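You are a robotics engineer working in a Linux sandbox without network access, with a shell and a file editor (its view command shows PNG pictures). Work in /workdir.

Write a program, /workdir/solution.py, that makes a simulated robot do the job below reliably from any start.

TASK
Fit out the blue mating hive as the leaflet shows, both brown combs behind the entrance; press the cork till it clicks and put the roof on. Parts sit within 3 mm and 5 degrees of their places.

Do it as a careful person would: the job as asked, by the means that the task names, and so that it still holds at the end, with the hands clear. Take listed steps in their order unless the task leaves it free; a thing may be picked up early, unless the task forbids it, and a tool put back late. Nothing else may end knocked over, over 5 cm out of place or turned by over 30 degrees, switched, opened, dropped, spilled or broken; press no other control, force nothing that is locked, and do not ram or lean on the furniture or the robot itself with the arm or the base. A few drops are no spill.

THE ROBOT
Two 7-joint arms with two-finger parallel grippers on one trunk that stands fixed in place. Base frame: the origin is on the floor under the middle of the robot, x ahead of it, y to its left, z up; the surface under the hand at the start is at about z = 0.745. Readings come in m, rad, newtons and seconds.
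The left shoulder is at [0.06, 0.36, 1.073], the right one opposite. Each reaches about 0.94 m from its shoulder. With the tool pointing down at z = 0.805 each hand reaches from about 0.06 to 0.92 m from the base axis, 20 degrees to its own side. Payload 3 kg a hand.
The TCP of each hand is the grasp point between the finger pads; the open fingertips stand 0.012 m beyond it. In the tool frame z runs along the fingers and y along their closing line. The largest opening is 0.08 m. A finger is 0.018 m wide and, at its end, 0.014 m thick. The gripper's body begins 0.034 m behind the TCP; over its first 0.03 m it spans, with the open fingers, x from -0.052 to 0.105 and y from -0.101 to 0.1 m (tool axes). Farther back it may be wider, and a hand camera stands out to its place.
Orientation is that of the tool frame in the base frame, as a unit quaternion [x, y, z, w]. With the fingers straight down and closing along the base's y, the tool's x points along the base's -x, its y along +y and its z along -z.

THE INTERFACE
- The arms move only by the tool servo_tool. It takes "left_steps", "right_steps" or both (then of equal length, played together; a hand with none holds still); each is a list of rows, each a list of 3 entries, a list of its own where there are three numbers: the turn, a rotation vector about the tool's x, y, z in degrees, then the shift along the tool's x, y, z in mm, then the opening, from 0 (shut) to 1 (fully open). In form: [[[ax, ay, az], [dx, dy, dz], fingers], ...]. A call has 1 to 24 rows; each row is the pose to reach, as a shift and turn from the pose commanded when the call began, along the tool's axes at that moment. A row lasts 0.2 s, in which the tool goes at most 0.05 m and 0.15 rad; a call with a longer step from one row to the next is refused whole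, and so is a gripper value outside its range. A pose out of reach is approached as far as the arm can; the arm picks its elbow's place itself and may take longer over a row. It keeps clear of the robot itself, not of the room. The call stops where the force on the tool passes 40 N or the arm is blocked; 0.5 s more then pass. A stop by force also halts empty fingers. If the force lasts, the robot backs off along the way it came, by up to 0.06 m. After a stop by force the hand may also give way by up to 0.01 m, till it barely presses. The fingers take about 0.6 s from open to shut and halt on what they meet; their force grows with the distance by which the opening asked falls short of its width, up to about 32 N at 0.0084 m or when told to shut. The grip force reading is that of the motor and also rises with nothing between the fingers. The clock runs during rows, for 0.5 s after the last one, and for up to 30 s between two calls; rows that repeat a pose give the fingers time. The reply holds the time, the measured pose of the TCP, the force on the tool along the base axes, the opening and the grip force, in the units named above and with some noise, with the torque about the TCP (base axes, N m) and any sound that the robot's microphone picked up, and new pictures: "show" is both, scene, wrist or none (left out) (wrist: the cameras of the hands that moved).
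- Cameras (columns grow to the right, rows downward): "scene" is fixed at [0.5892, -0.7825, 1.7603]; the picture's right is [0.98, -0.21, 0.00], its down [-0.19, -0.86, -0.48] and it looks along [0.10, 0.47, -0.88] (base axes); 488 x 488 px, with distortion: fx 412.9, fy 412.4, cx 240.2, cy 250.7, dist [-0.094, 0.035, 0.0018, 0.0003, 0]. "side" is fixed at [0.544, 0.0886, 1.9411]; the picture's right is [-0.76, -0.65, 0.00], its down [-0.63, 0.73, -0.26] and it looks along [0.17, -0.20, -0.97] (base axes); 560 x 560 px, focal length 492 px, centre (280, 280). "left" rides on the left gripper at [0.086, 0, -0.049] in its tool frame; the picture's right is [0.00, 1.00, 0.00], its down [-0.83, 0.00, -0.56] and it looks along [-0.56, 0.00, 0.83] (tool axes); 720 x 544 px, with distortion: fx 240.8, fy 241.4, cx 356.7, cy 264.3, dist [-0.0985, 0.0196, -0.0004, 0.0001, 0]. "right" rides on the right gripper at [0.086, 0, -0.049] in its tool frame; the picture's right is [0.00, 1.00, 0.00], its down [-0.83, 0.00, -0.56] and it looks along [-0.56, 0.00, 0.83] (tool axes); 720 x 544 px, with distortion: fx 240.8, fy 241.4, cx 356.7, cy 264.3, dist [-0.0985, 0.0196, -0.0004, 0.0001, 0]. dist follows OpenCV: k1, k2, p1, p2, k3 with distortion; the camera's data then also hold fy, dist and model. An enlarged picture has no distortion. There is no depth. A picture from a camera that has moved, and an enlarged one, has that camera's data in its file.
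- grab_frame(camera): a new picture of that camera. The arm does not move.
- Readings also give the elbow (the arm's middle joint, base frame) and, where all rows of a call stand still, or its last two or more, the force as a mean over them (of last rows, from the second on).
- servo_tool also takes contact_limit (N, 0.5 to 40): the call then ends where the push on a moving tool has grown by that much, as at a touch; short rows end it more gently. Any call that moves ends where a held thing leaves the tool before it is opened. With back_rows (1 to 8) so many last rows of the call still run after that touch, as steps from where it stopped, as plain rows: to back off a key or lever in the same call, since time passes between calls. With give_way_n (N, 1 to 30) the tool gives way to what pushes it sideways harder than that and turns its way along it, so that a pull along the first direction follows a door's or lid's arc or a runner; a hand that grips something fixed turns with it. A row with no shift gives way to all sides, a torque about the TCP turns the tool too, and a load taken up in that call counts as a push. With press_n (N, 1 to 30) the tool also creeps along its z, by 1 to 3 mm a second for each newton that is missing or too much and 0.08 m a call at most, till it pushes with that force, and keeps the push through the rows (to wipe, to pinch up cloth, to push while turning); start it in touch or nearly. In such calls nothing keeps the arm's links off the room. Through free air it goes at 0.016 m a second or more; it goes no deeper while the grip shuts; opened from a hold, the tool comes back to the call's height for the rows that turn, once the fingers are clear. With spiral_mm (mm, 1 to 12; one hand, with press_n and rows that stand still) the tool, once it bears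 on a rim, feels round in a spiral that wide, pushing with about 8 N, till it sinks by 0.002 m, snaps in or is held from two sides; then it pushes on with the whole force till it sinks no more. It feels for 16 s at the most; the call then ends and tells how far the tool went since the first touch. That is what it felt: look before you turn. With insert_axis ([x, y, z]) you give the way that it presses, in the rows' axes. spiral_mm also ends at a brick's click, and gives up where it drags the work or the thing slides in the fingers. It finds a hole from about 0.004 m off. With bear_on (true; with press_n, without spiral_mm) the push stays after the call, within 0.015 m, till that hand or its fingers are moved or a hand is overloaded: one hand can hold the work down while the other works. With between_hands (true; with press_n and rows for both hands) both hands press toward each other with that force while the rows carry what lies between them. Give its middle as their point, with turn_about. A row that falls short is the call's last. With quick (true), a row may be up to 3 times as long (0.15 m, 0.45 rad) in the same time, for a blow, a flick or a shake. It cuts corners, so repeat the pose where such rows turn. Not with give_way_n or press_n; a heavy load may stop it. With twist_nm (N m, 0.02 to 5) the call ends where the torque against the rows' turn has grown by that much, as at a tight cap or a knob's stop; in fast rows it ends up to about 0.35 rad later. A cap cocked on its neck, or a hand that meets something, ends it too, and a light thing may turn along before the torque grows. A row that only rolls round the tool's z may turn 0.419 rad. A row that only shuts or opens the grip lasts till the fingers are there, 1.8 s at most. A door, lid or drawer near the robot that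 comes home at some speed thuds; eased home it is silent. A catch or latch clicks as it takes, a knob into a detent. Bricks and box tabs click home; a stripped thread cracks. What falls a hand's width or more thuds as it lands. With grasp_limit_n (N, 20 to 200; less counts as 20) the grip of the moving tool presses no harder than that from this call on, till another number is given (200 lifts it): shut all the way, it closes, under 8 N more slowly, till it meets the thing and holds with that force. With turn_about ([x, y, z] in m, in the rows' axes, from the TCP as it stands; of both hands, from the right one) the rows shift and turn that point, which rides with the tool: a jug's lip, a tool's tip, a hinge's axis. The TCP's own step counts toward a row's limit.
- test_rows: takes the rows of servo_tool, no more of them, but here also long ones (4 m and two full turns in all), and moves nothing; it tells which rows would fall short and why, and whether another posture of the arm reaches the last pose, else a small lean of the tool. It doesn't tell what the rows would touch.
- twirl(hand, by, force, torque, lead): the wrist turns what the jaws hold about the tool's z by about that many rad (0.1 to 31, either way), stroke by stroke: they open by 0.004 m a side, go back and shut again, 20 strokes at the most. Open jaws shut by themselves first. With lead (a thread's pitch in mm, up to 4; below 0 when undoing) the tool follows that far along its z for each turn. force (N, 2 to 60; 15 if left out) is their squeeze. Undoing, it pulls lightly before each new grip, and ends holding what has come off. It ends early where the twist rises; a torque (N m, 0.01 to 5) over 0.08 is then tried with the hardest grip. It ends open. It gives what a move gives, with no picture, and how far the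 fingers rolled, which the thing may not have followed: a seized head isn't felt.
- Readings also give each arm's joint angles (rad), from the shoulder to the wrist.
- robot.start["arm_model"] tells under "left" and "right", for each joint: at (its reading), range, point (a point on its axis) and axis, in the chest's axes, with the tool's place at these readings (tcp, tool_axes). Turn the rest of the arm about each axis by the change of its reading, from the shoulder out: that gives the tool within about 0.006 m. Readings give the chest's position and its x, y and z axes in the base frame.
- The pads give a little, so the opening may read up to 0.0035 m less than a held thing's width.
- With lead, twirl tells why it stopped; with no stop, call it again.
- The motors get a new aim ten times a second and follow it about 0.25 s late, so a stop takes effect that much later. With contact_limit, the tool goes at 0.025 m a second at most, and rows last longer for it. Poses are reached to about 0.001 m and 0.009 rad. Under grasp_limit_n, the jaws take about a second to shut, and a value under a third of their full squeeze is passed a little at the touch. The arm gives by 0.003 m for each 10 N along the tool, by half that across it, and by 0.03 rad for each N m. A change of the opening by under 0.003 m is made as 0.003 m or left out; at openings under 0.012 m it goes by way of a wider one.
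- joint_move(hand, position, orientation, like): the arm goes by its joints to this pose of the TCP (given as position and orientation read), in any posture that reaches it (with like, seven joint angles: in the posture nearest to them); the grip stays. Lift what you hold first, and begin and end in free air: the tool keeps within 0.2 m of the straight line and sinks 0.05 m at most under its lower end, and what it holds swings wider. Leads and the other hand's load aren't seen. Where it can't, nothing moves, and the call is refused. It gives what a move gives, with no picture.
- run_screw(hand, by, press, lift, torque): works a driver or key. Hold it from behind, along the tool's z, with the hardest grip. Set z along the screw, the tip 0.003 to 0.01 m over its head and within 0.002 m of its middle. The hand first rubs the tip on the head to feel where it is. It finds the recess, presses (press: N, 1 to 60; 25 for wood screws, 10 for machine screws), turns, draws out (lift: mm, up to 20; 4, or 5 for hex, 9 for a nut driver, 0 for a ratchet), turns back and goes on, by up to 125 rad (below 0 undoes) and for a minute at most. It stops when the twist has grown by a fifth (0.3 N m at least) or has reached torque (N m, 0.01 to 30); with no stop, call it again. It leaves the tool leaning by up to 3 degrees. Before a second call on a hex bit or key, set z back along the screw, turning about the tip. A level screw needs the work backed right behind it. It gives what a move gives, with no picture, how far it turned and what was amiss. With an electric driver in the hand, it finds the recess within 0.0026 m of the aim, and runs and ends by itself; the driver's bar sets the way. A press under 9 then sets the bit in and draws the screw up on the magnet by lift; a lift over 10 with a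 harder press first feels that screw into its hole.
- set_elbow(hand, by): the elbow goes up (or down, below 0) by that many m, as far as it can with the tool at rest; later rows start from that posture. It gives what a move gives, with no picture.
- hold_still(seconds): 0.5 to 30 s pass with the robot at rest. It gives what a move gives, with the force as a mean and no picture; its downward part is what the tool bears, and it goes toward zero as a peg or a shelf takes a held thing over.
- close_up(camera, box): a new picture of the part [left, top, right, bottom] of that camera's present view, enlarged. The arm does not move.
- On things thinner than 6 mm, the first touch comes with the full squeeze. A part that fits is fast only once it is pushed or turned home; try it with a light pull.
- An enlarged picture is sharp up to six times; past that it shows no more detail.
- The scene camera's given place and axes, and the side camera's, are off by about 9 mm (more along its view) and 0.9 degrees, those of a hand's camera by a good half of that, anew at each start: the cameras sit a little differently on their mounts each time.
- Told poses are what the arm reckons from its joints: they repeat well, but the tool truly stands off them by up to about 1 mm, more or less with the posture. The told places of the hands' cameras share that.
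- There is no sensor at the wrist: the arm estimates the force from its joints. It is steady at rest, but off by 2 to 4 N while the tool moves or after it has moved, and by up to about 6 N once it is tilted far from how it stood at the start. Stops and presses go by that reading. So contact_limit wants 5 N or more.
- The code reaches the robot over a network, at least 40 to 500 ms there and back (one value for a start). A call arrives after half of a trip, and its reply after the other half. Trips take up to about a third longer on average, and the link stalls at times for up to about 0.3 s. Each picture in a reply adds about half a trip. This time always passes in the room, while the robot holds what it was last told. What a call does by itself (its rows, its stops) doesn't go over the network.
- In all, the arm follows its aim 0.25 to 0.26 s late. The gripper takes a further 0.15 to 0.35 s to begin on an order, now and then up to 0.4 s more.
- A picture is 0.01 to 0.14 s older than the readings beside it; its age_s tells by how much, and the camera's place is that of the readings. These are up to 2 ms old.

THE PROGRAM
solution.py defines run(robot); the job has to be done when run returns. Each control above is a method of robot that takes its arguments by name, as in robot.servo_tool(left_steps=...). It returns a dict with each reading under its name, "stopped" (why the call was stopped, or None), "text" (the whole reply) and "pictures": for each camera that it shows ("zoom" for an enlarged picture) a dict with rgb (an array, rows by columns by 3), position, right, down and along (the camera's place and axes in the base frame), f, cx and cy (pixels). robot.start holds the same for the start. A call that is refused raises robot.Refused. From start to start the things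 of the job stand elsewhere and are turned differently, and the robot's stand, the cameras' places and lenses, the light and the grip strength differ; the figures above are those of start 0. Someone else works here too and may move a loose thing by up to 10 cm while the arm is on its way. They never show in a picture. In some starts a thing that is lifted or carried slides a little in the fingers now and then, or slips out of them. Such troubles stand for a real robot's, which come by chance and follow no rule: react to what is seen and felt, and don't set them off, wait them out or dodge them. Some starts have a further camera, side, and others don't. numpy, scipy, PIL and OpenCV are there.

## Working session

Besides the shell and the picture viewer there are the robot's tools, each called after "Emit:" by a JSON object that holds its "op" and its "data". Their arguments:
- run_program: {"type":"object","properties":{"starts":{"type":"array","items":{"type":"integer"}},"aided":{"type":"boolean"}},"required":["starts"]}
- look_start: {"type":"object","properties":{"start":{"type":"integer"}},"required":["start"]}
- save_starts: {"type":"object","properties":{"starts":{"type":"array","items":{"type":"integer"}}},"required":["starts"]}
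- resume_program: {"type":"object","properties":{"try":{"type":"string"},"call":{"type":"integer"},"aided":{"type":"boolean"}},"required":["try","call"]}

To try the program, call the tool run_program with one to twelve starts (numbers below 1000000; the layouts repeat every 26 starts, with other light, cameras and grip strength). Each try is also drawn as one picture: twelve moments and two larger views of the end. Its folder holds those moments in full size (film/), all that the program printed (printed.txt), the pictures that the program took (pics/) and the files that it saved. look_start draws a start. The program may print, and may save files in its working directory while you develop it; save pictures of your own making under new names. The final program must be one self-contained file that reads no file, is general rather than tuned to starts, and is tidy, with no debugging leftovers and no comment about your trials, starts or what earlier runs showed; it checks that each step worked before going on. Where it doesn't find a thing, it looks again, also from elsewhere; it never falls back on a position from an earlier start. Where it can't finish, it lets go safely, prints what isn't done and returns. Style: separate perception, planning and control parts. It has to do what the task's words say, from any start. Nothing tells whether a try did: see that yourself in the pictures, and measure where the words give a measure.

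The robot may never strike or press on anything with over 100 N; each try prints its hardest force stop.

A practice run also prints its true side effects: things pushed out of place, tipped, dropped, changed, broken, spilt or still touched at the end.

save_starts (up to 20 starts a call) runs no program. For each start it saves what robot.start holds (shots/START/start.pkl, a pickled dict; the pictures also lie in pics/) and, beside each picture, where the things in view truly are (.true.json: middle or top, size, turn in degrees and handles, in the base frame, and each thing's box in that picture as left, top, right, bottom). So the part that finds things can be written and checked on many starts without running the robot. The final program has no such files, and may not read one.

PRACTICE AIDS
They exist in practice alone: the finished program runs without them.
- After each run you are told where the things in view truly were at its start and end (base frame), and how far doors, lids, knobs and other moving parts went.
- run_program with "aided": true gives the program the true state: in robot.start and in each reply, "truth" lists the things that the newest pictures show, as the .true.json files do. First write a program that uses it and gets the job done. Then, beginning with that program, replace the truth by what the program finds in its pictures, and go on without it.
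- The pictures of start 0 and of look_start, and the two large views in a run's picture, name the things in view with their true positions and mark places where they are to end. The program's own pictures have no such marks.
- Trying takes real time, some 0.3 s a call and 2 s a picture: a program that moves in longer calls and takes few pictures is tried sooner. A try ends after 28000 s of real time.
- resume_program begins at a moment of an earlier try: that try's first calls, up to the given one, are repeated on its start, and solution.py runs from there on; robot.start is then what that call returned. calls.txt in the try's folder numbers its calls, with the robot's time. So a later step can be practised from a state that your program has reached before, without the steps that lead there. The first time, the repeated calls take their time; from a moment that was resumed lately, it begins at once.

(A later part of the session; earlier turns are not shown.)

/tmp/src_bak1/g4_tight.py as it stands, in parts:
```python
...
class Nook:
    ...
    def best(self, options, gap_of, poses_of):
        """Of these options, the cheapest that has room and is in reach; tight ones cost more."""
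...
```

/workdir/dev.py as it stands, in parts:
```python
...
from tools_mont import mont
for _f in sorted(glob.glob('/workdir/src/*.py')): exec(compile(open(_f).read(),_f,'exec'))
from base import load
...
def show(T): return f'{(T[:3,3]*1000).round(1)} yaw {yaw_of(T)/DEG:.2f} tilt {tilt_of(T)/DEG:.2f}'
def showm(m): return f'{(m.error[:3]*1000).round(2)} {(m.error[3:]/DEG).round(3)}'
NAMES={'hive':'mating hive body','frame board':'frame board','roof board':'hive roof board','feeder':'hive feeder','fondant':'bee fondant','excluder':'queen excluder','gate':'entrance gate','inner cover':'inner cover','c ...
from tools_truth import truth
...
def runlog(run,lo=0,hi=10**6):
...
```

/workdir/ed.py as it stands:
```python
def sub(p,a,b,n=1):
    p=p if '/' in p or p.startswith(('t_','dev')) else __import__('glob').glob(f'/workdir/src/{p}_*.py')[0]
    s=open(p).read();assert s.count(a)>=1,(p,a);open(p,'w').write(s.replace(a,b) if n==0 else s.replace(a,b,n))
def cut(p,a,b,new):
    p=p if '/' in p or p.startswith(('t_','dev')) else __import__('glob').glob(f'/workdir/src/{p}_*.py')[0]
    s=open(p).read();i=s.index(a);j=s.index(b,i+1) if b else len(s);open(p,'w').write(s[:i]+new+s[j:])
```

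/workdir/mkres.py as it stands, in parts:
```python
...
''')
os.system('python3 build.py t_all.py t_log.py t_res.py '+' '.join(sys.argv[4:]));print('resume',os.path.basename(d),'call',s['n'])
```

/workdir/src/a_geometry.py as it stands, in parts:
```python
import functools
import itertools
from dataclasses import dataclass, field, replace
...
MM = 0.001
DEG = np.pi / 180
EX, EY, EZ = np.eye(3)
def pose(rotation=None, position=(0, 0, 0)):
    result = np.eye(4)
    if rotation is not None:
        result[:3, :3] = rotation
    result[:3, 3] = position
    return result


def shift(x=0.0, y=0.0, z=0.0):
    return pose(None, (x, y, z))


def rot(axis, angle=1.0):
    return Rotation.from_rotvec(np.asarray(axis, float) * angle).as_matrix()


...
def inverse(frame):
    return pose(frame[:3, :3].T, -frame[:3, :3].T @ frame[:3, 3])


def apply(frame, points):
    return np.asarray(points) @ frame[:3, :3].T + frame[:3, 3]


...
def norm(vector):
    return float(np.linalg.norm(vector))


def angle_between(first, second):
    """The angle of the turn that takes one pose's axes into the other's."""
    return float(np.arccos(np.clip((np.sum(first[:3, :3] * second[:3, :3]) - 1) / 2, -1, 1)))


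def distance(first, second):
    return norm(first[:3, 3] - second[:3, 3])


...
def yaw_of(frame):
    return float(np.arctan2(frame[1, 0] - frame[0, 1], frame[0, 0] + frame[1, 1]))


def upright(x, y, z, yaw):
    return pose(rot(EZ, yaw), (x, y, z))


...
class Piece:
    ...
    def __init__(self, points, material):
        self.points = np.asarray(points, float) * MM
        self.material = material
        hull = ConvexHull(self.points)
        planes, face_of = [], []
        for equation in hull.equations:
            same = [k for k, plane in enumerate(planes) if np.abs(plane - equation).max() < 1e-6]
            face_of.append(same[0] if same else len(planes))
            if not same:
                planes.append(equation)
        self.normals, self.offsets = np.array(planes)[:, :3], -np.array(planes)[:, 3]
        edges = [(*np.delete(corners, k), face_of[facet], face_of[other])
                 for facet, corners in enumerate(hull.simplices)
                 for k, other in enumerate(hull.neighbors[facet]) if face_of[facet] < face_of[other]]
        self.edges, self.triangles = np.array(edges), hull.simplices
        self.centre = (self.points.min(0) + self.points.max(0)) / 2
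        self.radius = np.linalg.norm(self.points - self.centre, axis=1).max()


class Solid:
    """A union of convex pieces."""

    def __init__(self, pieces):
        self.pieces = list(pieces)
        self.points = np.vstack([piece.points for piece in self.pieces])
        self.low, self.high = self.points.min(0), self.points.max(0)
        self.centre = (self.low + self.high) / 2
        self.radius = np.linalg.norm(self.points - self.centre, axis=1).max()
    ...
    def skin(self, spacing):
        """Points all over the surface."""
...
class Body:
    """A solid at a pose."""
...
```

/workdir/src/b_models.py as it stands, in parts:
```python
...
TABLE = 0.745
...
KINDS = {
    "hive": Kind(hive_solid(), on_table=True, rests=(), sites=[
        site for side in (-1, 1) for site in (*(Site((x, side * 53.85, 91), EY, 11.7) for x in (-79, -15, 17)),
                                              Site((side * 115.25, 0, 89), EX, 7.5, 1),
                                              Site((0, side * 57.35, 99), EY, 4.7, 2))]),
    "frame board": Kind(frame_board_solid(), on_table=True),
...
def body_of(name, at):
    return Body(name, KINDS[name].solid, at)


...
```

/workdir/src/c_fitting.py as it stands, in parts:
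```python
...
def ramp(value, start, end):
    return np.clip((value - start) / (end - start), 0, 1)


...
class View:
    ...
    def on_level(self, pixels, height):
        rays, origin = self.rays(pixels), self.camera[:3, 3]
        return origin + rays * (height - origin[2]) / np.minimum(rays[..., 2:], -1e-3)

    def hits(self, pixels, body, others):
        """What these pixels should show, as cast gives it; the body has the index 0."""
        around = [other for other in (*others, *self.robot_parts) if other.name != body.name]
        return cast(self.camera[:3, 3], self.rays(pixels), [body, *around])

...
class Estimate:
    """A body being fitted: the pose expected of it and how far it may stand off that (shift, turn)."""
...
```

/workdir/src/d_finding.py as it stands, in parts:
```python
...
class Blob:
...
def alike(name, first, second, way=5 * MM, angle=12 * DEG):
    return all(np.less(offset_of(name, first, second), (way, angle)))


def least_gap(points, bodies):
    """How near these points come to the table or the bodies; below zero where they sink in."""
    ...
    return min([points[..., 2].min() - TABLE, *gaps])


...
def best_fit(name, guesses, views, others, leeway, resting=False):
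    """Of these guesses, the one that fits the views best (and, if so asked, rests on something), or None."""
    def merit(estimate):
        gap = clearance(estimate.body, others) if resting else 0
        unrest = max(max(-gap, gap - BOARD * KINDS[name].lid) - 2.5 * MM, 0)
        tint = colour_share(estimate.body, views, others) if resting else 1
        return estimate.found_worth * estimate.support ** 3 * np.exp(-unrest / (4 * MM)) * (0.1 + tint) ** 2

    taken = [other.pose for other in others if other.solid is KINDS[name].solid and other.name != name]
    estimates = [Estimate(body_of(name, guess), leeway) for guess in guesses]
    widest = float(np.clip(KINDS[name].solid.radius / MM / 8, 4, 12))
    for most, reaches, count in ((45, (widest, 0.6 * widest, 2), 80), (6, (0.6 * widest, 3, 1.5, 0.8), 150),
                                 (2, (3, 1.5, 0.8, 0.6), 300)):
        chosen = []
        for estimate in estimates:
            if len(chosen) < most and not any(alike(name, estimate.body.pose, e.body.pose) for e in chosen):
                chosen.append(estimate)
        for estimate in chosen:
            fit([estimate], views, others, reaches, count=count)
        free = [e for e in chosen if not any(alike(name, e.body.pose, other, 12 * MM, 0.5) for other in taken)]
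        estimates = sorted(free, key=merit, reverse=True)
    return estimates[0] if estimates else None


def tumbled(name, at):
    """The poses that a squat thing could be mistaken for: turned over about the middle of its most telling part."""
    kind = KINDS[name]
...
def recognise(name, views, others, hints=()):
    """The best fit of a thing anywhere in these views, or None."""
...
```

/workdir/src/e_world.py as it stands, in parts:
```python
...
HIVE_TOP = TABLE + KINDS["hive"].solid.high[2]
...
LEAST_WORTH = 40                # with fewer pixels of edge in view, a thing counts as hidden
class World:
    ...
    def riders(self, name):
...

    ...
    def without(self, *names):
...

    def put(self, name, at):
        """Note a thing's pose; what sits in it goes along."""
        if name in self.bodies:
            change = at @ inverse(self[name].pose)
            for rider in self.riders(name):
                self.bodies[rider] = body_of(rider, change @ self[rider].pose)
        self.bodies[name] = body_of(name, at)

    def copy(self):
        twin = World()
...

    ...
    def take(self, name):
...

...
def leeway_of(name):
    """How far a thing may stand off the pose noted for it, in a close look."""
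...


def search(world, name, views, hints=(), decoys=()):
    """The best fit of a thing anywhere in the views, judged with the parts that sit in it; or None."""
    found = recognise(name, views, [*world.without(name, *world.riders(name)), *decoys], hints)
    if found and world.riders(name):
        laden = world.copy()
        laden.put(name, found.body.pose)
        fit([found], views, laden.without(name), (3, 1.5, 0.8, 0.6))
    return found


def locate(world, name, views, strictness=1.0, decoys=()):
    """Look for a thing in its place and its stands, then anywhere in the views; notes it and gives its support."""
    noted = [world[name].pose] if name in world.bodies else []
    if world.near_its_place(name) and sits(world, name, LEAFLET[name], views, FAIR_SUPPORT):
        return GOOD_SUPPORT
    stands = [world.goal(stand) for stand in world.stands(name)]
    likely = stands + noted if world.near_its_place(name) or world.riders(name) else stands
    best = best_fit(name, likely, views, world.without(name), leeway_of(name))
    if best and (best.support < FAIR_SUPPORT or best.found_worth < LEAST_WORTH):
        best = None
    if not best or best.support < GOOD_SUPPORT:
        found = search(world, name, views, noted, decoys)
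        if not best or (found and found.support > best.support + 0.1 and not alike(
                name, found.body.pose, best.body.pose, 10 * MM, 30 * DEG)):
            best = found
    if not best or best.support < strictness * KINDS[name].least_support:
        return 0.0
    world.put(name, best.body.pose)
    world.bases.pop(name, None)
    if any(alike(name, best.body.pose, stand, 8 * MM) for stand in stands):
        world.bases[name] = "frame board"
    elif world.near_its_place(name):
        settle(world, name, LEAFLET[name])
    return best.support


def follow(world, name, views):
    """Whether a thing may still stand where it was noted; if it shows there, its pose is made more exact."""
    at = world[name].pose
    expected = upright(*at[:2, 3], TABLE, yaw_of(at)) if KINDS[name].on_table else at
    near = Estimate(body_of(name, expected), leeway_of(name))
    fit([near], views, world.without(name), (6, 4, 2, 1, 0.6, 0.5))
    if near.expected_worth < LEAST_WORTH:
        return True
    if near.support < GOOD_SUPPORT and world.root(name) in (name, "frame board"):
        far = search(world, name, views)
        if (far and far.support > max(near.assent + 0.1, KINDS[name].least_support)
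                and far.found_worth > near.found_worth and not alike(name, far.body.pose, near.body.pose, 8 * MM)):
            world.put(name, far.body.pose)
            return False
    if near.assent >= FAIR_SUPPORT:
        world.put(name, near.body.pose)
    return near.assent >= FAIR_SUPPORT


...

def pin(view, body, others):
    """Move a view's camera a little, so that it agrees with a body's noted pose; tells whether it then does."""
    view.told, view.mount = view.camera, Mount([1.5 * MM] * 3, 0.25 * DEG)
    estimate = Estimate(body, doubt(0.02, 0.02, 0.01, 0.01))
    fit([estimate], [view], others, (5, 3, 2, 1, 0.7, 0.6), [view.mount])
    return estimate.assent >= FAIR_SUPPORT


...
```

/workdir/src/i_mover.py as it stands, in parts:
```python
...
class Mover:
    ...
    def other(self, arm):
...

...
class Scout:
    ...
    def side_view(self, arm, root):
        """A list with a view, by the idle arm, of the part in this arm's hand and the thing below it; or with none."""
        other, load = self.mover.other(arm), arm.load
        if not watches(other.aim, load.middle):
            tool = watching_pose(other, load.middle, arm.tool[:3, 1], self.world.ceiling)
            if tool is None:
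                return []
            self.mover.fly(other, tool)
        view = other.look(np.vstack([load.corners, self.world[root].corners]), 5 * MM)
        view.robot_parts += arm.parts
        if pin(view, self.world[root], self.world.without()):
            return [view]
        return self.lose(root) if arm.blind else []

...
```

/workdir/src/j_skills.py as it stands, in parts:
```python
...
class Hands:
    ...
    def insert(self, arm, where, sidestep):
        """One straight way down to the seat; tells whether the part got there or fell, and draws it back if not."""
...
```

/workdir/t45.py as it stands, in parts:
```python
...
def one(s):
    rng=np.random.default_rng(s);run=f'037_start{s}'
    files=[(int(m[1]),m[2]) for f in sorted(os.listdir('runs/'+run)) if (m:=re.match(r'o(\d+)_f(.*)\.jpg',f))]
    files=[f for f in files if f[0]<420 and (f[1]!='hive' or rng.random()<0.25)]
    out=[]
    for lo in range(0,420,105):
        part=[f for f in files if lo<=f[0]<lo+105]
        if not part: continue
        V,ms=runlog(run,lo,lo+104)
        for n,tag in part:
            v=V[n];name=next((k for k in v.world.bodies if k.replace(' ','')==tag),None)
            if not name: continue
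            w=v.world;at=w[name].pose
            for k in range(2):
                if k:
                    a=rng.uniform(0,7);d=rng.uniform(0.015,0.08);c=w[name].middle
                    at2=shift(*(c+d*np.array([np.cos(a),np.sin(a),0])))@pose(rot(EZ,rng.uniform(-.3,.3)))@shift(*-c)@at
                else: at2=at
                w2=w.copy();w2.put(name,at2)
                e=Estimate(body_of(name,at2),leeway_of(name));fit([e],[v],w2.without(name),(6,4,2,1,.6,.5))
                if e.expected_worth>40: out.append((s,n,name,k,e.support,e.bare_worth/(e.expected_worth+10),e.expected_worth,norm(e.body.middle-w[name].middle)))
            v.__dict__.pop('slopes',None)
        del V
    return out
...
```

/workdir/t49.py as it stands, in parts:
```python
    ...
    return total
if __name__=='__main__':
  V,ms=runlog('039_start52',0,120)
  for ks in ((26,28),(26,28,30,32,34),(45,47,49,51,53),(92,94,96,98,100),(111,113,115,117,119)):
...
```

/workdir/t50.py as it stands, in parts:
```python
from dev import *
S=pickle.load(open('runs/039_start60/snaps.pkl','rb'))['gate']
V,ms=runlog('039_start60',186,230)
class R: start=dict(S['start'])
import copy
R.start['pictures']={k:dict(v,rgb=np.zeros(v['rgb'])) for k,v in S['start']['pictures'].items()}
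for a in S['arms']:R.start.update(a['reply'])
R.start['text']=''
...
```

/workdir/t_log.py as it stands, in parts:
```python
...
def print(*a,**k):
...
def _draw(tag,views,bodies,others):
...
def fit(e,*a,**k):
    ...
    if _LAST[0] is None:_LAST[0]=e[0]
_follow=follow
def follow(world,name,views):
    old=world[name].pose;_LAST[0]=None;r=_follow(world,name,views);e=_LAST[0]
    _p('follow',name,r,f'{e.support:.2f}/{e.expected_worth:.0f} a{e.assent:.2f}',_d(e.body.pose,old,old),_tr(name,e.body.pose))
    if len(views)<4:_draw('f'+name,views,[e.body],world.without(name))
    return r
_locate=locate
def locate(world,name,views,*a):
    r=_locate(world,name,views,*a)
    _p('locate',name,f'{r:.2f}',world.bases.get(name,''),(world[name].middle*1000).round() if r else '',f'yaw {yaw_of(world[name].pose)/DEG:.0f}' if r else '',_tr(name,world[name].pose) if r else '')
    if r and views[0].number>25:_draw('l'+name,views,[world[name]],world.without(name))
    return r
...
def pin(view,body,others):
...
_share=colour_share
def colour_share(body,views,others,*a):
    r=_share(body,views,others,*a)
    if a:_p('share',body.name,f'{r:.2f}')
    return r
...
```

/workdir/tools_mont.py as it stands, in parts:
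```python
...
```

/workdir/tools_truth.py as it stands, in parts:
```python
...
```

```bash
cd /workdir; cat > /tmp/e6.py <<'EOF'
import sys; sys.path.insert(0,'/workdir')
from ed import *
sub('d','''def colour_share(''','''def trespasses(body, others):
    """Whether a thing that stands on the bare table would stand in another such thing."""
    footprint = apply(body.pose, body.solid.skin(body.solid.radius / 8) * (1, 1, 0) + 4 * MM * EZ)
    standing = [kind.solid for kind in KINDS.values() if kind.on_table]
    return body.solid in standing and least_gap(
        footprint, [other for other in others if other.solid in standing and other.name != body.name]) < -3 * MM


def stray_edges(body, views, others):
    """How many pixels of plain edge lie in the middle of a body's faces."""
    total = 0.0
    for view in views:
        pixels, tangents, plainness = view.edges
        sides = (view.hits(pixels + across * tangents[:, ::-1] * (-1, 1), body, others) for across in (-3, 3))
        lengths, normals, _, owners = map(np.array, zip(*sides))
        own = (owners == 0).all(0) & (normals.prod(0).sum(1) > 0.99)
        total += plainness[own][np.ptp(lengths[:, own], axis=0) < 8 * MM].sum()
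    return total


def colour_share(''')
sub('d','''        return estimate.found_worth * estimate.support ** 3 * np.exp(-unrest / (4 * MM)) * (0.1 + tint) ** 2
''','''        unrest += 10 * MM * trespasses(estimate.body, others)
        return estimate.found_worth * estimate.support ** 3 * np.exp(-unrest / (4 * MM)) * (0.1 + tint) ** 2
''')
sub('d','''        estimates = sorted(free, key=merit, reverse=True)
''','''        estimates = sorted(free, key=merit, reverse=True)
    if resting and len(estimates) == 2 and norm(estimates[0].body.middle - estimates[1].body.middle) < 10 * MM:
        first, second = (stray_edges(estimate.body, views, others) for estimate in estimates)
        if merit(estimates[1]) > merit(estimates[0]) * (1 - 0.5 * ramp(first - second, 0, 700)):
            return estimates[1]
''')
sub('e','''    if not best or best.support < strictness * KINDS[name].least_support:
''','''    if not best or best.support < strictness * KINDS[name].least_support or trespasses(best.body, world.without()):
''')
EOF
python3 /tmp/e6.py; cat > t51.py <<'EOF'
from dev import *
from multiprocessing import Pool
def feeder():
  V,ms=runlog('039_start52',0,120)
  for ks in ((26,28),(26,28,30,32,34),(45,47,49,51,53),(55,57,59,61,63),(92,94,96,98,100)):
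    w=V[ks[-1]].world;r=locate(w,'feeder',[V[k] for k in ks]);print(ks,'%.2f'%r,w['feeder'].pose[:3,2].round(2),flush=True)
def boards():
  for run in ('039_start60','035_start38','039_start59','037_start46','035_start10'):
    V,ms=runlog(run,0,40);ks=sorted(V);vs=[V[k] for k in ks[:5]];w=V[ks[11]].world;old=w.take('roof board')
    w.put('hive',V[ks[10]].world['hive'].pose)
    r=locate(w,'roof board',vs);print(run,'%.2f'%r,show(w['roof board'].pose) if r else '','was',show(old.pose),flush=True)
def call(f): globals()[f]()
if __name__=='__main__':
    with Pool(2) as p:p.map(call,['feeder','boards'],1)
EOF
export OMP_NUM_THREADS=1 OPENBLAS_NUM_THREADS=1; time python3 t51.py
```

```text
(26, 28) 0.64 [-0.13  0.99 -0.01]
039_start60 0.53 [851.5 267.9 745. ] yaw 89.96 tilt 0.01 was [853.1  -1.6 745. ] yaw 89.48 tilt 0.02
035_start38 0.61 [844.2 237.2 745. ] yaw 102.85 tilt 0.02 was [ 779.8 -449.5  745. ] yaw 92.26 tilt 0.02
(26, 28, 30, 32, 34) 0.60 [ 0.12 -0.99  0.01]
039_start59 0.59 [850.5 221.1 745. ] yaw 90.92 tilt 0.00 was [850.5 221.1 745. ] yaw 90.92 tilt 0.00
(45, 47, 49, 51, 53) 0.60 [ 0.23 -0.97  0.02]
037_start46 0.56 [785.2 202.7 744.9] yaw 86.40 tilt 0.03 was [785.2 202.7 744.9] yaw 86.40 tilt 0.03
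035_start10 0.55 [846.9 268.9 744.9] yaw 87.17 tilt 0.03 was [846.9 268.9 744.9] yaw 87.17 tilt 0.03
(55, 57, 59, 61, 63) 0.62 [ 0.23 -0.97  0.  ]
(92, 94, 96, 98, 100) 0.57 [ 0.22 -0.98  0.01]
real	0m26.267s
user	0m44.057s
sys	0m0.665s
```

```bash
cd /workdir; awk '/=========== cork/{f=1} /=========== roof/{f=0} f' runs/039_start50/printed.txt | sed -E "s/stopped in row ([0-9]+) \((left|right) hand\): the force on the tool changed by as much as was asked; the commanded pose now lies on the row.s line, as far along as the tool got/touch@\1/g" | cut -c1-170; echo; awk '/=========== cork/{f=1} /=========== roof/{f=0} f' runs/039_start51/printed.txt | cut -c1-150 | head -24
```

```text
[318 1697s] step =========== cork [ 0.7 -0.  -0.4] [0.2 0.6 0.2]
[318 1698s] from_table -> r c=0.7 w=30 tcp=[0, 0, 27] lean=0 hd=45 to inner cover lean=0 hd=75
[320 1703s] follow cork True 0.80/579 a0.80 [-0.1 -0.9  1.2] [0.6 0.1 0.9] 
[322 1708s] follow cork True 0.81/531 a0.81 [-0.1  0.  -0.7] [0.  0.  1.3] 
[324 1713s] grip -> width 28.6 F [-1.7 -3.4  2.4]
[329 1736s] follow hive True 0.38/179 a0.38 [-0.6 -3.5  0.3] [-0.1  0.   2.8] 
[331 1744s] pin 0.34 [ 2.4 -0.9  0.3] [ 0.01  0.02 -0.15]
[331 1745s] load cork 0.91/527 [-0.4  0.3  0.2] [-0.2 -0.1 -0.2] 
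[333 1753s]    reply touch@12 touch@12 F [ 0.7 -4.8  2.5] z 862.4
[333 1753s] insert -> True above seat [-0.  -0.5  0.6] [0.1 0.1 0.1] F [ 0.7 -4.8  2.5]
[336 1757s] follow hive False 0.24/341 a0.31 [ 0.1 -0.5 -0.1] [-0.   0.1  0.1] 
[336 1758s] SEAT cork 0.00/0 off 0.0mm 0.0deg [0. 0. 0.] [0. 0. 2.] 
[336 1758s] share cork 0.00
[340 1766s] follow hive True 0.82/382 a0.82 [-0.4 -0.8 -0.1] [-0.1 -0.1 -0.5] 
[340 1767s] SEAT cork 0.00/0 off 0.0mm 0.0deg [0. 0. 0.] [0.  0.  1.5] 
[340 1767s] share cork 0.00
[344 1778s] locate cork 0.83  [643. -29. 848.] yaw 169 
[344 1778s] from_table -> l c=1.0 w=30 tcp=[0, -2, 27] lean=15 hd=-45 to inner cover lean=15 hd=-60
[347 1790s] follow cork True 0.82/510 a0.82 [-0.9 -0.8  0.6] [-0.2 -0.   0.8] 
[349 1792s] follow cork True 0.80/494 a0.80 [-0.6  0.4 -0.4] [0.1 0.1 1.4] 
[351 1796s] grip -> width 28.8 F [ 0.5 -2.9 -1.3]
[355 1808s] follow hive False 0.01/91 a0.09 [ 0.1  0.8 -0. ] [ 0.1  0.1 -0.1] 
cork: the hive is not where it was
[362 1838s] locate hive 0.41  [691. -98. 795.] yaw -47 
[368 1866s] locate hive 0.50  [691. -98. 795.] yaw -47 
[368 1901s] from_hand -> l c=9.7 w=30 tcp=[0, -2, 27] lean=0 hd=0 to None lean=15 hd=-60
[372 1956s] load cork 0.60/398 [-1.  -0.1  0.8] [-0.3  0.1  0.1] 
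[374 1965s] load cork 0.88/508 [ 0.1 -0.2 -0.1] [0.1 0.  0.1] 
[376 1969s] insert -> True above seat [ 1.8 -1.6  0.1] [-0.2 -0.1 -0.1] F [ 0.3 -1.2 -3. ]
[383 1987s] locate cork 0.92  [674. 106. 760.] yaw -3 
[383 1988s] from_table -> r c=1.9 w=30 tcp=[0, 0, 27] lean=0 hd=45 to inner cover lean=0 hd=60
[386 1998s] follow cork True 0.93/582 a0.93 [-1.9 -0.7 -0.6] [ 0.  -0.1 -0.4] 
[388 2004s] follow cork True 0.90/565 a0.90 [-0.2  0.2 -1.3] [ 0.1 -0.1 -1.4] 
[390 2008s] grip -> width 28.8 F [ 0.1 -1.2  1.8]
[394 2023s] follow hive True 0.33/75 a0.48 [-0.5  0.1 -0.5] [-0.  0. -0.] 
[396 2030s] pin 0.50 [-0.5 -0.1 -2.1] [ 0.04 -0.07 -0.37]
[396 2031s] load cork 0.84/625 [-1.1  0.3  0.9] [-0.3  0.1 -0.1] 
[398 2037s]    reply touch@8 touch@8 F [-0.6 -1.   2.8] z 872.8
[399 2038s] insert -> False above seat [ 0.8 -0.7 16.7] [ 0.1 -0.2  0. ] F [ 0.3 -0.9  0.1]
[401 2043s] follow hive True 0.36/75 a0.46 [ 0.2 -0.  -0. ] [-0.  0.  0.] 
[402 2045s] pin 0.50 [-0.2  0.  -1.8] [ 0.07 -0.1  -0.36]
[402 2045s] load cork 0.87/607 [ 0. -0. -0.] [ 0.1 -0.  -0. ] 
[404 2051s]    reply touch@7 touch@7 F [-0.9 -1.5  2.8] z 873.0
[405 2053s] insert -> False above seat [ 0.6 -0.6 16.8] [ 0.4  0.3 -0.6] F [-1.4 -2.2 -0.6]
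[407 2057s] follow hive True 0.33/75 a0.49 [-0.  -0.1 -0. ] [-0. -0.  0.] 
[408 2060s] pin 0.50 [-0.3  0.  -1.8] [ 0.07 -0.1  -0.36]
[408 2060s] load cork 0.88/565 [-0.  0. -0.] [-0.  -0.1 -0. ] 
[410 2066s]    reply touch@8 touch@8 F [ 0.2 -1.7  2.8] z 872.6
[411 2068s] insert -> False above seat [ 0.1 -1.4 17.6] [-0.2  0.   0. ] F [ 0.4 -1.9  0.5]
[413 2072s] follow hive True 0.31/79 a0.49 [-0.2  0.2  0. ] [ 0. -0.  0.] 
[414 2074s] pin 0.49 [-0.2 -0.1 -1.9] [ 0.07 -0.09 -0.37]
[414 2075s] load cork 0.90/542 [ 0.1 -0.  -0.1] [ 0. -0.  0.] 
[416 2082s]    reply touch@8 touch@8 F [ 0.8 -1.2  1.2] z 872.9
[417 2084s] insert -> False above seat [ 0.3  1.2 16.6] [ 0.4  0.1 -0. ] F [ 0.4 -2.5  2.1]
[419 2089s] follow hive True 0.29/76 a0.49 [ 0.   0.1 -0. ] [-0.  0. -0.] 
[420 2092s] pin 0.50 [-0.2  0.  -2. ] [ 0.07 -0.08 -0.36]
[420 2092s] load cork 0.87/476 [-0.1 -0.1 -0. ] [ 0.1 -0.2 -0. ] 
[422 2101s]    reply touch@8 touch@8 F [ 0.3 -2.5  1.8] z 872.7
[423 2104s] insert -> False above seat [-1.1 -0.1 16.5] [-0.1 -0.2  0. ] F [0.3 0.3 0.5]
[425 2108s] follow hive True 0.35/79 a0.50 [0.2 0.1 0. ] [ 0. -0. -0.] 
[426 2112s] pin 0.50 [-0.2 -0.1 -1.9] [ 0.06 -0.08 -0.35]
[426 2112s] load cork 0.85/382 [ 0.1  0.  -0.2] [ 0.1 -0.2 -0. ] 
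[428 2121s]    reply touch@8 touch@8 F [ 0.5 -0.6  1.8] z 872.6
[429 2124s] insert -> False above seat [ 1.9 -0.8 16.6] [ 0.4 -0.2  0. ] F [ 0.2 -1.4  1.7]
cork: the cork did not go in
[434 2149s] locate hive 0.58  [710. -81. 795.] yaw 133 
[434 2149s] from_hand -> r c=0.4 w=30 tcp=[0, 1, 27] lean=3 hd=67 to inner cover lean=2 hd=75
[435 2157s] unwind left [ 1.64 -0.43 -1.27  2.43  0.41  0.28 -1.15]
[436 2165s] unwind -> [-0.41  0.19 -0.04  1.72  0.01  1.24 -0.44]
[439 2175s] follow hive True 0.85/168 a0.85 [ 2.   0.3 -2. ] [ 0.1  0.1 -0.3] 
[441 2183s] pin 0.38 [ 0.2 -1.8 -0.3] [ 0.21 -0.24 -0.21]
[441 2183s] load cork 0.87/339 [ 0.3 -0.  -0.2] [0.  0.  0.1] 
[443 2192s]    reply touch@5 touch@5 F [-1.  -1.   1.8] z 872.6
[444 2195s] insert -> False above seat [ 0.2 -0.3 17.6] [ 0.  -0.2 -0.1] F [ 0.  -1.  -0.9]
[446 2199s] follow hive True 0.68/266 a0.68 [-2.1  0.   1.9] [-0.2 -0.1  0. ] 
[447 2201s] pin 0.37 [-0.4 -0.  -1.7] [ 0.01 -0.12 -0.07]
[447 2202s] load cork 0.89/303 [ 0.4 -0.  -0.5] [ 0.  -0.4  0.2] 
[449 2215s] insert -> True above seat [-0.1  0.2  1.7] [ 0.2  0.  -0.3] F [-0.3 -1.4  4.2]
[452 2225s] follow hive True 0.78/271 a0.78 [ 0.6 -0.1  0.2] [-0.  -0.1  0.1] 
[452 2226s] SEAT cork 0.91/563 off 0.3mm 0.0deg [-0.3 -0.   0. ] [-0.   0.  -1.1] 
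[454 2230s] follow hive True 0.81/418 a0.81 [-0.5  0.   0.3] [0.1 0.2 0.2] 
[456 2239s]    reply touch@9 touch@9 F [ 1.1 -2.7  3.8] z 872.5
[458 2252s]    reply None heard: snap F [-6.6 -8.  30.8] z 871.2
[460 2258s] press -> [False, True]

[332 1705s] step =========== cork [ 1.  -0.1 -0.3] [-0.6  0.9  1.2]
[332 1706s] from_table -> r c=0.7 w=30 tcp=[0, 0, 27] lean=2 hd=60 to inner cover lean=0 hd=60
[334 1710s] follow cork True 0.91/577 a0.91 [ 1.2 -0.6  1.6] [ 1.7 -0.3 -0.4] 
[336 1715s] follow cork True 0.79/539 a0.79 [ 0.2 -0.3 -0.8] [-0.2 -0.3 -1.2] 
[338 1719s] grip -> width 28.4 F [2.2 0.6 0.5]
[342 1730s] follow hive False 0.21/385 a0.21 [-2.9 -0.2 -2.2] [ 0.1  0.1 -0.3] 
[343 1734s] pin 0.28 [-0.8  1.3 -1.2] [ 0.03 -0.1  -0.01]
[343 1734s] load cork 0.89/518 [-1.  -0.5  0.8] [ 0.2 -0.3  0. ] 
[345 1743s] insert -> True above seat [ 0.6 -0.3  1. ] [ 0.2 -0.1  0.1] F [1.6 0.3 0.5]
[348 1749s] follow hive False 0.22/518 a0.22 [-3.7 -0.6 -1. ] [-0.1 -0.1  0.1] 
[348 1750s] SEAT cork 0.85/563 off 0.9mm 0.0deg [ 0.5 -0.8  0. ] [-0.  -0.  -0.5] 
[350 1756s] follow hive False 0.17/818 a0.20 [ 1.5 -0.9 -0.9] [-0.1 -0.2  0.1] 
cork: the hive is not where it was
[354 1768s] locate hive 0.53  [ 663. -180.  796.] yaw -88 
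[356 1773s] follow hive True 0.40/828 a0.50 [-0.2  0.1  0.3] [0.1 0.2 0.1] 
[358 1778s]    reply stopped in row 7 (right hand): the force on the tool changed by as much as was asked; the commanded pose now lies on the row's li
[360 1788s]    reply None heard: snap F [-4.4 -4.3 30.5] z 872.0
[362 1793s] press -> [False, True]
```

```bash
cd /workdir; R=runs/039_start50; python3 tools_mont.py v/m.png 4 400 $R/o329_fhive.jpg $R/o336_fhive.jpg $R/o338_fhive.jpg $R/o340_fhive.jpg $R/o355_fhive.jpg $R/o362_lhive.jpg $R/o394_fhive.jpg $R/o439_fhive.jpg runs/039_start51/o342_fhive.jpg runs/039_start51/o348_fhive.jpg runs/039_start51/o350_fhive.jpg runs/039_start51/o354_lhive.jpg; awk '/=========== inner/{f=1} /=========== cork/{f=0} f' $R/printed.txt | cut -c1-130;  awk '/=========== inner/{f=1} /=========== cork/{f=0} f' runs/039_start51/printed.txt | grep "hive\|SEAT\|pin\|====" | cut -c1-130
```

```text
[276 1554s] step =========== inner cover [ 0.5  0.2 -0.5] [0.3 1.1 0.3]
[276 1554s] from_table -> l c=2.7 w=14 tcp=[3, 0, 22] lean=15 hd=-89 to hive lean=15 hd=133
[281 1566s] follow hive True 0.63/2676 a0.63 [-1.4 -0.8  0.3] [-0.1 -0.1 -0.2] 
[283 1571s] follow inner cover True 0.90/491 a0.90 [ 0.5 -0.6  0.4] [-0.1 -0.1  0. ] 
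[285 1577s] follow inner cover True 0.92/504 a0.92 [0.1 0.  0.5] [ 0.3 -0.   0.1] 
[287 1582s] grip -> width 13.6 F [ 1.3 -1.1 -1. ]
[294 1614s] pin 0.55 [ 0.  -0.1  1.1] [ 0.13 -0.19  0.05]
[294 1614s] load inner cover 0.71/895 [ 0.7 -0.2  0.8] [-0.4  0.3  0.1] 
[296 1622s] insert -> True above seat [0.4 0.9 0.1] [ 0.4  0.1 -0.4] F [ 1.1 -2.6 -1.3]
[299 1629s] follow hive True 0.61/270 a0.61 [ 1.  -0.4  0.2] [ 0.  -0.1  0. ] 
[299 1630s] SEAT inner cover 0.76/484 off 1.4mm 0.4deg [-1.4  0.4  0. ] [ 0.   0.  -0.4] 
[299 1630s] step =========== cell holder [0.6 0.7 0. ] [-0.5  0.1  0.2]
[299 1632s] from_table -> r c=0.3 w=14 tcp=[0, 0, 48] lean=1 hd=45 to inner cover lean=0 hd=60
[301 1638s] follow cell holder True 0.91/587 a0.91 [-0.3  0.2  0.5] [ 0.9 -0.1 -0.3] 
[303 1642s] follow cell holder True 0.80/542 a0.80 [-0.1 -0.1 -0.3] [ 0.1 -0.  -0.7] 
[305 1647s] grip -> width 12.7 F [-1.3 -2.7  3.1]
[311 1674s] follow hive True 0.39/113 a0.39 [ 0.5  1.5 -0.4] [ 0. -0. -1.] 
[313 1682s] pin 0.40 [ 1.5  1.8 -1. ] [ 0.25 -0.28  0.25]
[313 1682s] load cell holder 0.81/679 [-0.4  0.1 -0.1] [ 0.2  0.2 -0.1] 
[315 1690s] insert -> True above seat [0.2 0.1 0.6] [-0.1  0.2  0.1] F [-1.2 -1.1 -0.2]
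[318 1696s] follow hive True 0.45/70 a0.45 [ 0.3 -1.2  0.2] [-0.   0.  -1.6] 
[318 1697s] SEAT cell holder 0.90/576 off 0.6mm 0.0deg [0.2 0.6 0. ] [-0.  0.  0.] 
[293 1577s] step =========== inner cover [ 0.2 -0.  -0.1] [-0.9  0.9  1.3]
[293 1577s] from_table -> r c=1.1 w=14 tcp=[3, 0, 22] lean=18 hd=80 to hive lean=15 hd=92
[298 1592s] follow hive True 0.56/3305 a0.56 [ 0.7 -0.1 -0.6] [-0.3 -0.   0. ] 
[311 1633s] pin 0.68 [-0.6 -0.9 -1.1] [-0.01  0.04 -0.19]
[316 1645s] follow hive True 0.28/166 a0.53 [0.1 0.7 1. ] [ 0.1  0.1 -0. ] 
[316 1646s] SEAT inner cover 0.61/595 off 0.8mm 0.2deg [ 0.6 -0.5 -0. ] [-0.   0.   0.2] 
[316 1646s] step =========== cell holder [ 1.  -0.1 -0.3] [-0.9  1.1  1.3]
[326 1680s] follow hive True 0.43/278 a0.43 [ 4.8 -0.5 -0.2] [0.  0.1 0.1] 
[327 1684s] pin 0.64 [-3.8  0.7  3. ] [ 0.01  0.04 -0.04]
[332 1703s] follow hive True 0.65/185 a0.65 [4.4 0.2 0.1] [ 0.  -0.  -0.1] 
[332 1705s] SEAT cell holder 0.88/570 off 1.1mm 0.0deg [ 0.2 -1.  -0. ] [-0.  -0.  -0.5] 
```

View /workdir/v/m.png

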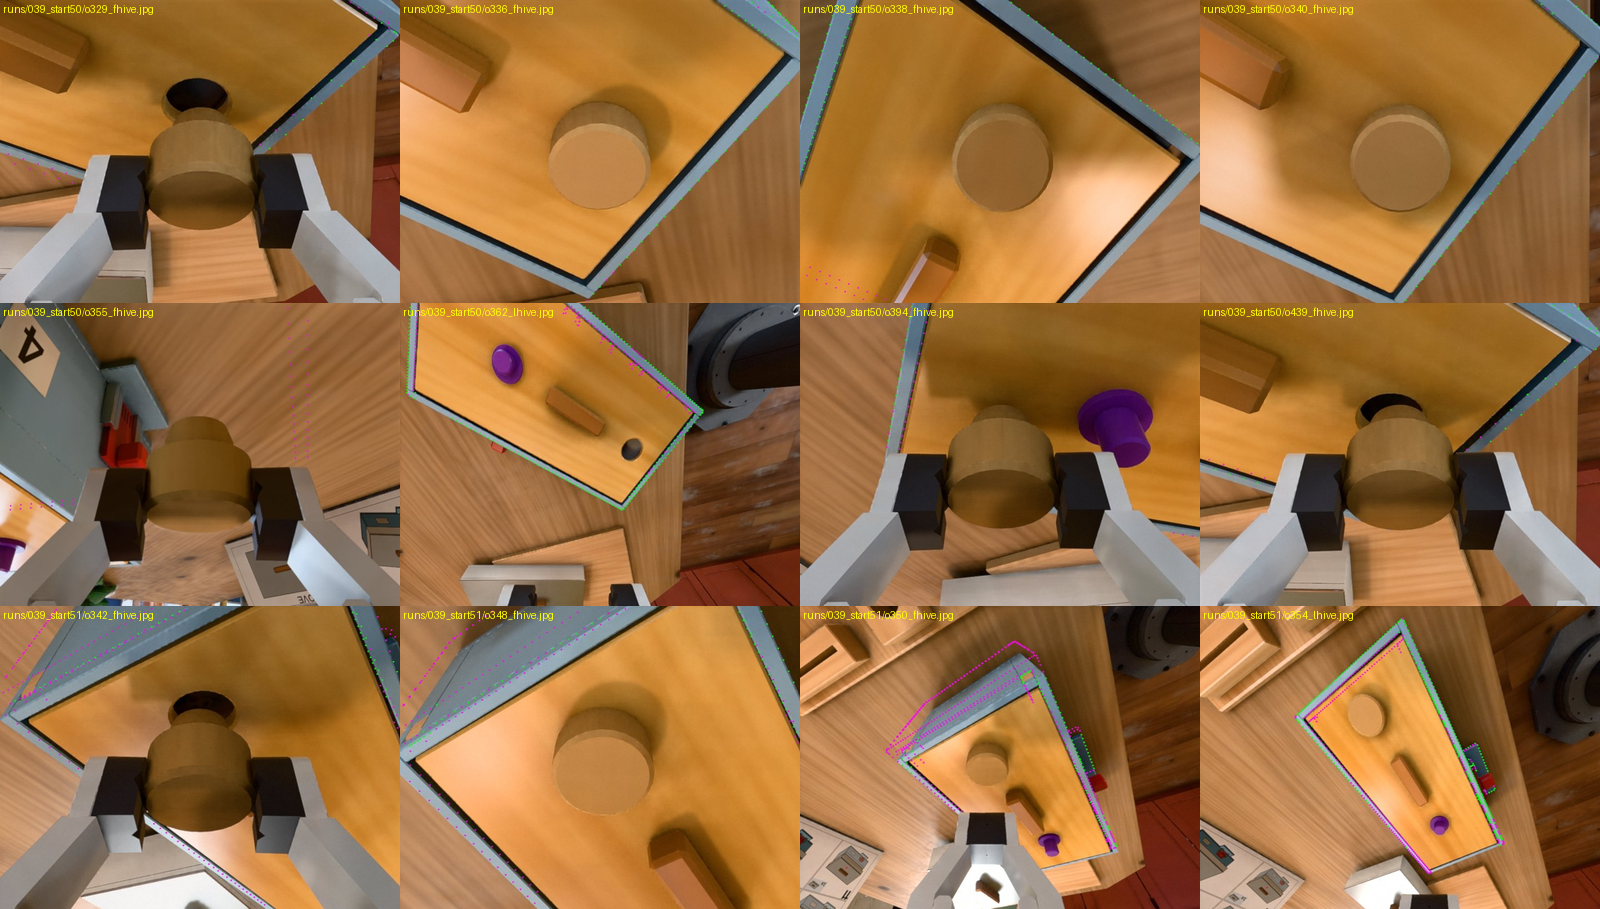

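```bash
cd /workdir; cat > /tmp/e7.py <<'EOF'
import sys; sys.path.insert(0,'/workdir')
from ed import *
sub('a','import functools\n','import copy\nimport functools\n')
sub('a','''        self.radius = np.linalg.norm(self.points - self.centre, axis=1).max()


class Solid:''','''        self.radius = np.linalg.norm(self.points - self.centre, axis=1).max()

    def at(self, frame):
        placed = copy.copy(self)
        placed.points, placed.centre = apply(frame, self.points), apply(frame, self.centre)
        placed.normals = self.normals @ frame[:3, :3].T
        placed.offsets = self.offsets + placed.normals @ frame[:3, 3]
        return placed


class Solid:''')
sub('e','''    def put(self, name, at):''','''    def whole(self, name):
        """A thing as one body with the parts that are fitted into it, and all the other things."""
        names, back = [name, *self.riders(name) * (name == "hive")], inverse(self[name].pose)
        solid = Solid(piece.at(back @ self[part].pose) for part in names for piece in self[part].solid.pieces)
        return Body(name, solid, self[name].pose), self.without(*names)

    def put(self, name, at):''')
cut('e','def search(','def locate(','''def fit_near(world, name, at, views):
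    """The best fit of a known thing close to a pose."""
    (body, others), fits = world.whole(name), []
    for reaches in ((2, 1.5, 1, 0.6, 0.5), (6, 4, 2, 1, 0.6, 0.5)):
        fits.append(Estimate(body.at(upright(*at[:2, 3], TABLE, yaw_of(at)) if KINDS[name].on_table else at),
                             leeway_of(name)))
        fit(fits[-1:], views, others, reaches)
    return max(fits, key=lambda estimate: estimate.found_worth)


def search(world, name, views, hints=(), decoys=()):
    """The best fit of a thing anywhere in the views, judged with the parts that are fitted into it; or None."""
    found = recognise(name, views, [*world.without(name, *world.riders(name)), *decoys], hints)
    if found and name == "hive" and world.riders(name):
        poses = (*hints, found.body.pose, found.body.pose @ pose(rot(EZ, np.pi)))
        return max((fit_near(world, name, at, views) for at in poses), key=lambda fit: fit.found_worth * fit.support)
    return found


''')
cut('e','''    at = world[name].pose
    expected = upright''','''    if near.expected_worth < LEAST_WORTH''','''    near = fit_near(world, name, world[name].pose, views)
''')
sub('e','''            world.put(name, far.body.pose)
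            return False''','''            if not KINDS[name].on_table or alike(name, far.body.pose, near.body.pose, 0.15, 60 * DEG):
                world.put(name, far.body.pose)
            return False''')
sub('e','def pin(view, body, others):','def pin(view, body, others):')
sub('i','pin(view, self.world[root], self.world.without())','pin(view, *self.world.whole(root))')
sub('t_log.py','''    old=world[name].pose;_LAST[0]=None;r=_follow(world,name,views);e=_LAST[0]
''','''    old=world[name].pose;_NEAR.clear();r=_follow(world,name,views);e=_NEAR[0]
''')
sub('t_log.py','''_follow=follow
''','''_follow=follow;_fit_near=fit_near;_NEAR=[]
def fit_near(*a):
    _NEAR.append(_fit_near(*a));return _NEAR[-1]
''')
sub('t_log.py',"_draw('f'+name,views,[e.body],world.without(name))","_draw('f'+name,views,[e.body],world.whole(name)[1])")
EOF
python3 /tmp/e7.py; sed -i 's/key=lambda fit: fit.found_worth \* fit.support)/key=lambda e: e.found_worth * e.support)/' src/e_world.py
cat > t52.py <<'EOF'
from dev import *
from multiprocessing import Pool
import re
def one(run):
    rng=np.random.default_rng(0)
    files=[int(m[1]) for f in sorted(os.listdir('runs/'+run)) if (m:=re.match(r'o(\d+)_fhive\.jpg',f))]
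    out=[];ref=None
    for lo in range(0,480,120):
        part=[f for f in files if lo<=f<lo+120]
        if not part: continue
        V,ms=runlog(run,lo,lo+119)
        for n in part:
            v=V[n];w=v.world;covered='inner cover' in w.bases
            if not covered: ref=w['hive'].pose
            if not covered and rng.random()>0.2: continue
            if covered and not alike('hive',ref,w['hive'].pose,0.02,0.2): continue
            if covered:
                # restore the hive to its pose before the cover, keeping the cover where it was seen
                cov=w['inner cover'].pose;w.put('hive',ref)
                if distance(cov,w['inner cover'].pose)<0.002 or np.linalg.norm((inverse(ref)@cov)[:2,3])<0.002:w.put('inner cover',cov)
            at=w['hive'].pose;row=[run[-2:],n,covered]
            a=rng.uniform(0,7);off=at@shift(2*MM*np.cos(a),2*MM*np.sin(a))@pose(rot(EZ,rng.normal(0,.5)*DEG))
            w.put('hive',off)
            e=Estimate(body_of('hive',off),leeway_of('hive'));t=time.time();fit([e],[v],w.without('hive'),(6,4,2,1,.6,.5));t1=time.time()
            f=fit_near(w,'hive',off,[v]);t2=time.time()
            seen=apply(inverse(at),v.on_level(v.size/2,HIVE_TOP))
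            for x in(e,f):row+=[x.support,x.assent,x.expected_worth,norm(apply(x.body.pose,seen)-apply(at,seen))/MM,angle_between(x.body.pose,at)/DEG]
            out.append(row+[t1-t,t2-t1]);v.__dict__.pop('slopes',None)
        del V
    return out
if __name__=='__main__':
    runs=[f'039_start{s}' for s in(50,51,53,55,56,58,59,61)]+[f'037_start{s}' for s in(25,39,41,42,47)]
    with Pool(2) as p:R=sum(p.map(one,runs,1),[])
    for c in(False,True):
        r=np.array([x[3:] for x in R if x[2]==c],float);print('covered',c,len(r),'time',r[:,-2:].mean(0))
        for k,lab in enumerate(['support','assent','worth','err mm','err deg']):print('  ',lab,'old',np.percentile(r[:,k],[0,5,25,50,75,95,100]).round(2),'new',np.percentile(r[:,5+k],[0,5,25,50,75,95,100]).round(2))
    for x in R:
        if x[9]<0.45 or x[11]>2.5:print(x[:3],np.round(x[3:13],2))
EOF
export OMP_NUM_THREADS=1 OPENBLAS_NUM_THREADS=1; time python3 t52.py
```

```text
covered False 68 time [0.084 0.103]
   support old [0.49 0.59 0.7  0.76 0.81 0.84 0.87] new [0.45 0.55 0.65 0.73 0.77 0.83 0.85]
   assent old [0.49 0.59 0.7  0.76 0.81 0.84 0.87] new [0.45 0.55 0.65 0.73 0.77 0.83 0.85]
   worth old [ 347.75  647.49 1144.92 1431.34 1726.55 1995.87 2038.47] new [ 439.89 1107.18 1307.57 1677.66 2081.22 2373.59 2897.15]
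   err mm old [0.05 0.11 0.23 0.35 0.51 0.92 2.01] new [0.03 0.1  0.22 0.35 0.53 1.06 2.02]
   err deg old [0.02 0.03 0.06 0.08 0.14 1.   1.08] new [0.   0.04 0.07 0.1  0.16 0.74 0.83]
covered True 111 time [0.074 0.116]
   support old [0.   0.   0.42 0.65 0.79 0.9  0.94] new [0.   0.   0.48 0.66 0.75 0.84 0.9 ]
   assent old [0.   0.   0.45 0.65 0.79 0.9  0.94] new [0.   0.   0.49 0.66 0.75 0.84 0.9 ]
   worth old [   0.      0.     97.7   243.21  665.32  916.83 1115.52] new [   0.      0.    426.64  595.31 1584.46 1962.23 2151.75]
   err mm old [0.14 0.41 0.75 1.4  2.06 3.73 5.56] new [0.14 0.34 0.59 1.27 1.93 3.17 6.17]
   err deg old [0.01 0.06 0.11 0.21 0.34 0.58 0.77] new [0.11 0.16 0.32 0.46 0.68 1.69 2.4 ]
['50', 439, True] [  0.46   0.46 155.52   5.56   0.57   0.46   0.46 635.32   3.79   1.88]
['50', 452, True] [  0.63   0.63 324.21   2.77   0.42   0.77   0.77 553.09   2.54   1.08]
['51', 342, True] [  0.3    0.38 369.05   0.53   0.14   0.39   0.4  590.08   0.48   0.46]
['51', 348, True] [  0.26   0.5  396.26   0.14   0.36   0.45   0.45 768.74   0.56   0.43]
['51', 356, True] [   0.4     0.44  878.32    0.72    0.18    0.33    0.33 1758.05    0.68    0.12]
['51', 378, True] [   0.69    0.69  410.72    1.4     0.36    0.33    0.33 1460.07    1.36    0.33]
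['51', 380, True] [   0.73    0.73  969.17    1.21    0.16    0.44    0.44 2117.63    1.18    0.16]
['51', 397, True] [0.   0.   0.   2.12 0.58 0.   0.   0.   1.86 0.61]
['53', 318, True] [0.   0.   0.   1.98 0.2  0.   0.   0.   1.68 0.28]
['55', 314, True] [  0.84   0.84 126.9    1.91   0.08   0.78   0.78 406.4    2.85   0.12]
['55', 361, True] [0.   0.   0.   1.99 0.33 0.   0.   0.   2.1  0.33]
['56', 318, True] [0.   0.   0.   1.95 0.2  0.   0.   0.   1.71 0.33]
['58', 399, True] [0.   0.   0.   2.   0.35 0.   0.   0.   1.9  0.37]
['59', 310, True] [  0.37   0.42  97.19   1.76   0.1    0.66   0.66 531.25   3.76   0.26]
['59', 328, True] [  0.6    0.6   98.21   0.59   0.22   0.79   0.79 517.83   4.15   0.8 ]
['59', 377, True] [0.   0.   0.   1.97 0.2  0.   0.   0.   1.84 0.24]
['61', 397, True] [0.   0.   0.   2.   0.33 0.   0.   0.   1.93 0.33]
['25', 342, True] [  0.39   0.41 407.56   1.58   0.47   0.29   0.29 830.28   2.86   1.65]
['25', 348, True] [  0.43   0.43 449.39   0.66   0.77   0.31   0.35 845.74   6.17   1.77]
['25', 352, True] [  0.41   0.51 223.88   0.4    0.08   0.39   0.39 560.04   1.16   0.42]
['25', 375, True] [   0.38    0.38  649.89    1.81    0.13    0.42    0.42 1553.81    2.12    0.38]
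['25', 394, True] [0.   0.   0.   2.13 0.58 0.   0.   0.   1.91 0.6 ]
['39', 381, True] [0.   0.   0.   2.02 0.35 0.   0.   0.   1.76 0.44]
['41', 384, True] [   0.61    0.61  778.48    0.46    0.13    0.44    0.44 1730.56    0.37    0.19]
['41', 386, True] [   0.76    0.76  709.58    0.46    0.09    0.57    0.57 1787.47    2.62    1.01]
['41', 403, True] [0.   0.   0.   2.05 0.2  0.   0.   0.   2.23 0.25]
['42', 373, True] [0.   0.   0.   2.03 0.33 0.   0.   0.   1.98 0.33]
['47', 368, True] [  0.23   0.3  331.53   2.82   0.6    0.66   0.66 330.16   3.98   0.46]
['47', 385, True] [  0.39   0.42 151.07   4.21   0.33   0.68   0.68 498.89   3.48   2.06]
['47', 393, True] [   0.65    0.65  503.8     1.98    0.38    0.34    0.34 1543.24    2.35    0.26]
['47', 417, True] [   0.47    0.47  692.09    0.53    0.23    0.28    0.28 1630.91    0.74    0.25]
['47', 419, True] [   0.49    0.49  844.77    0.14    0.11    0.3     0.3  1884.13    0.32    0.21]
['47', 436, True] [0.   0.   0.   2.24 0.66 0.   0.   0.   2.32 0.68]
real	0m26.037s
user	0m46.819s
sys	0m1.718s
```

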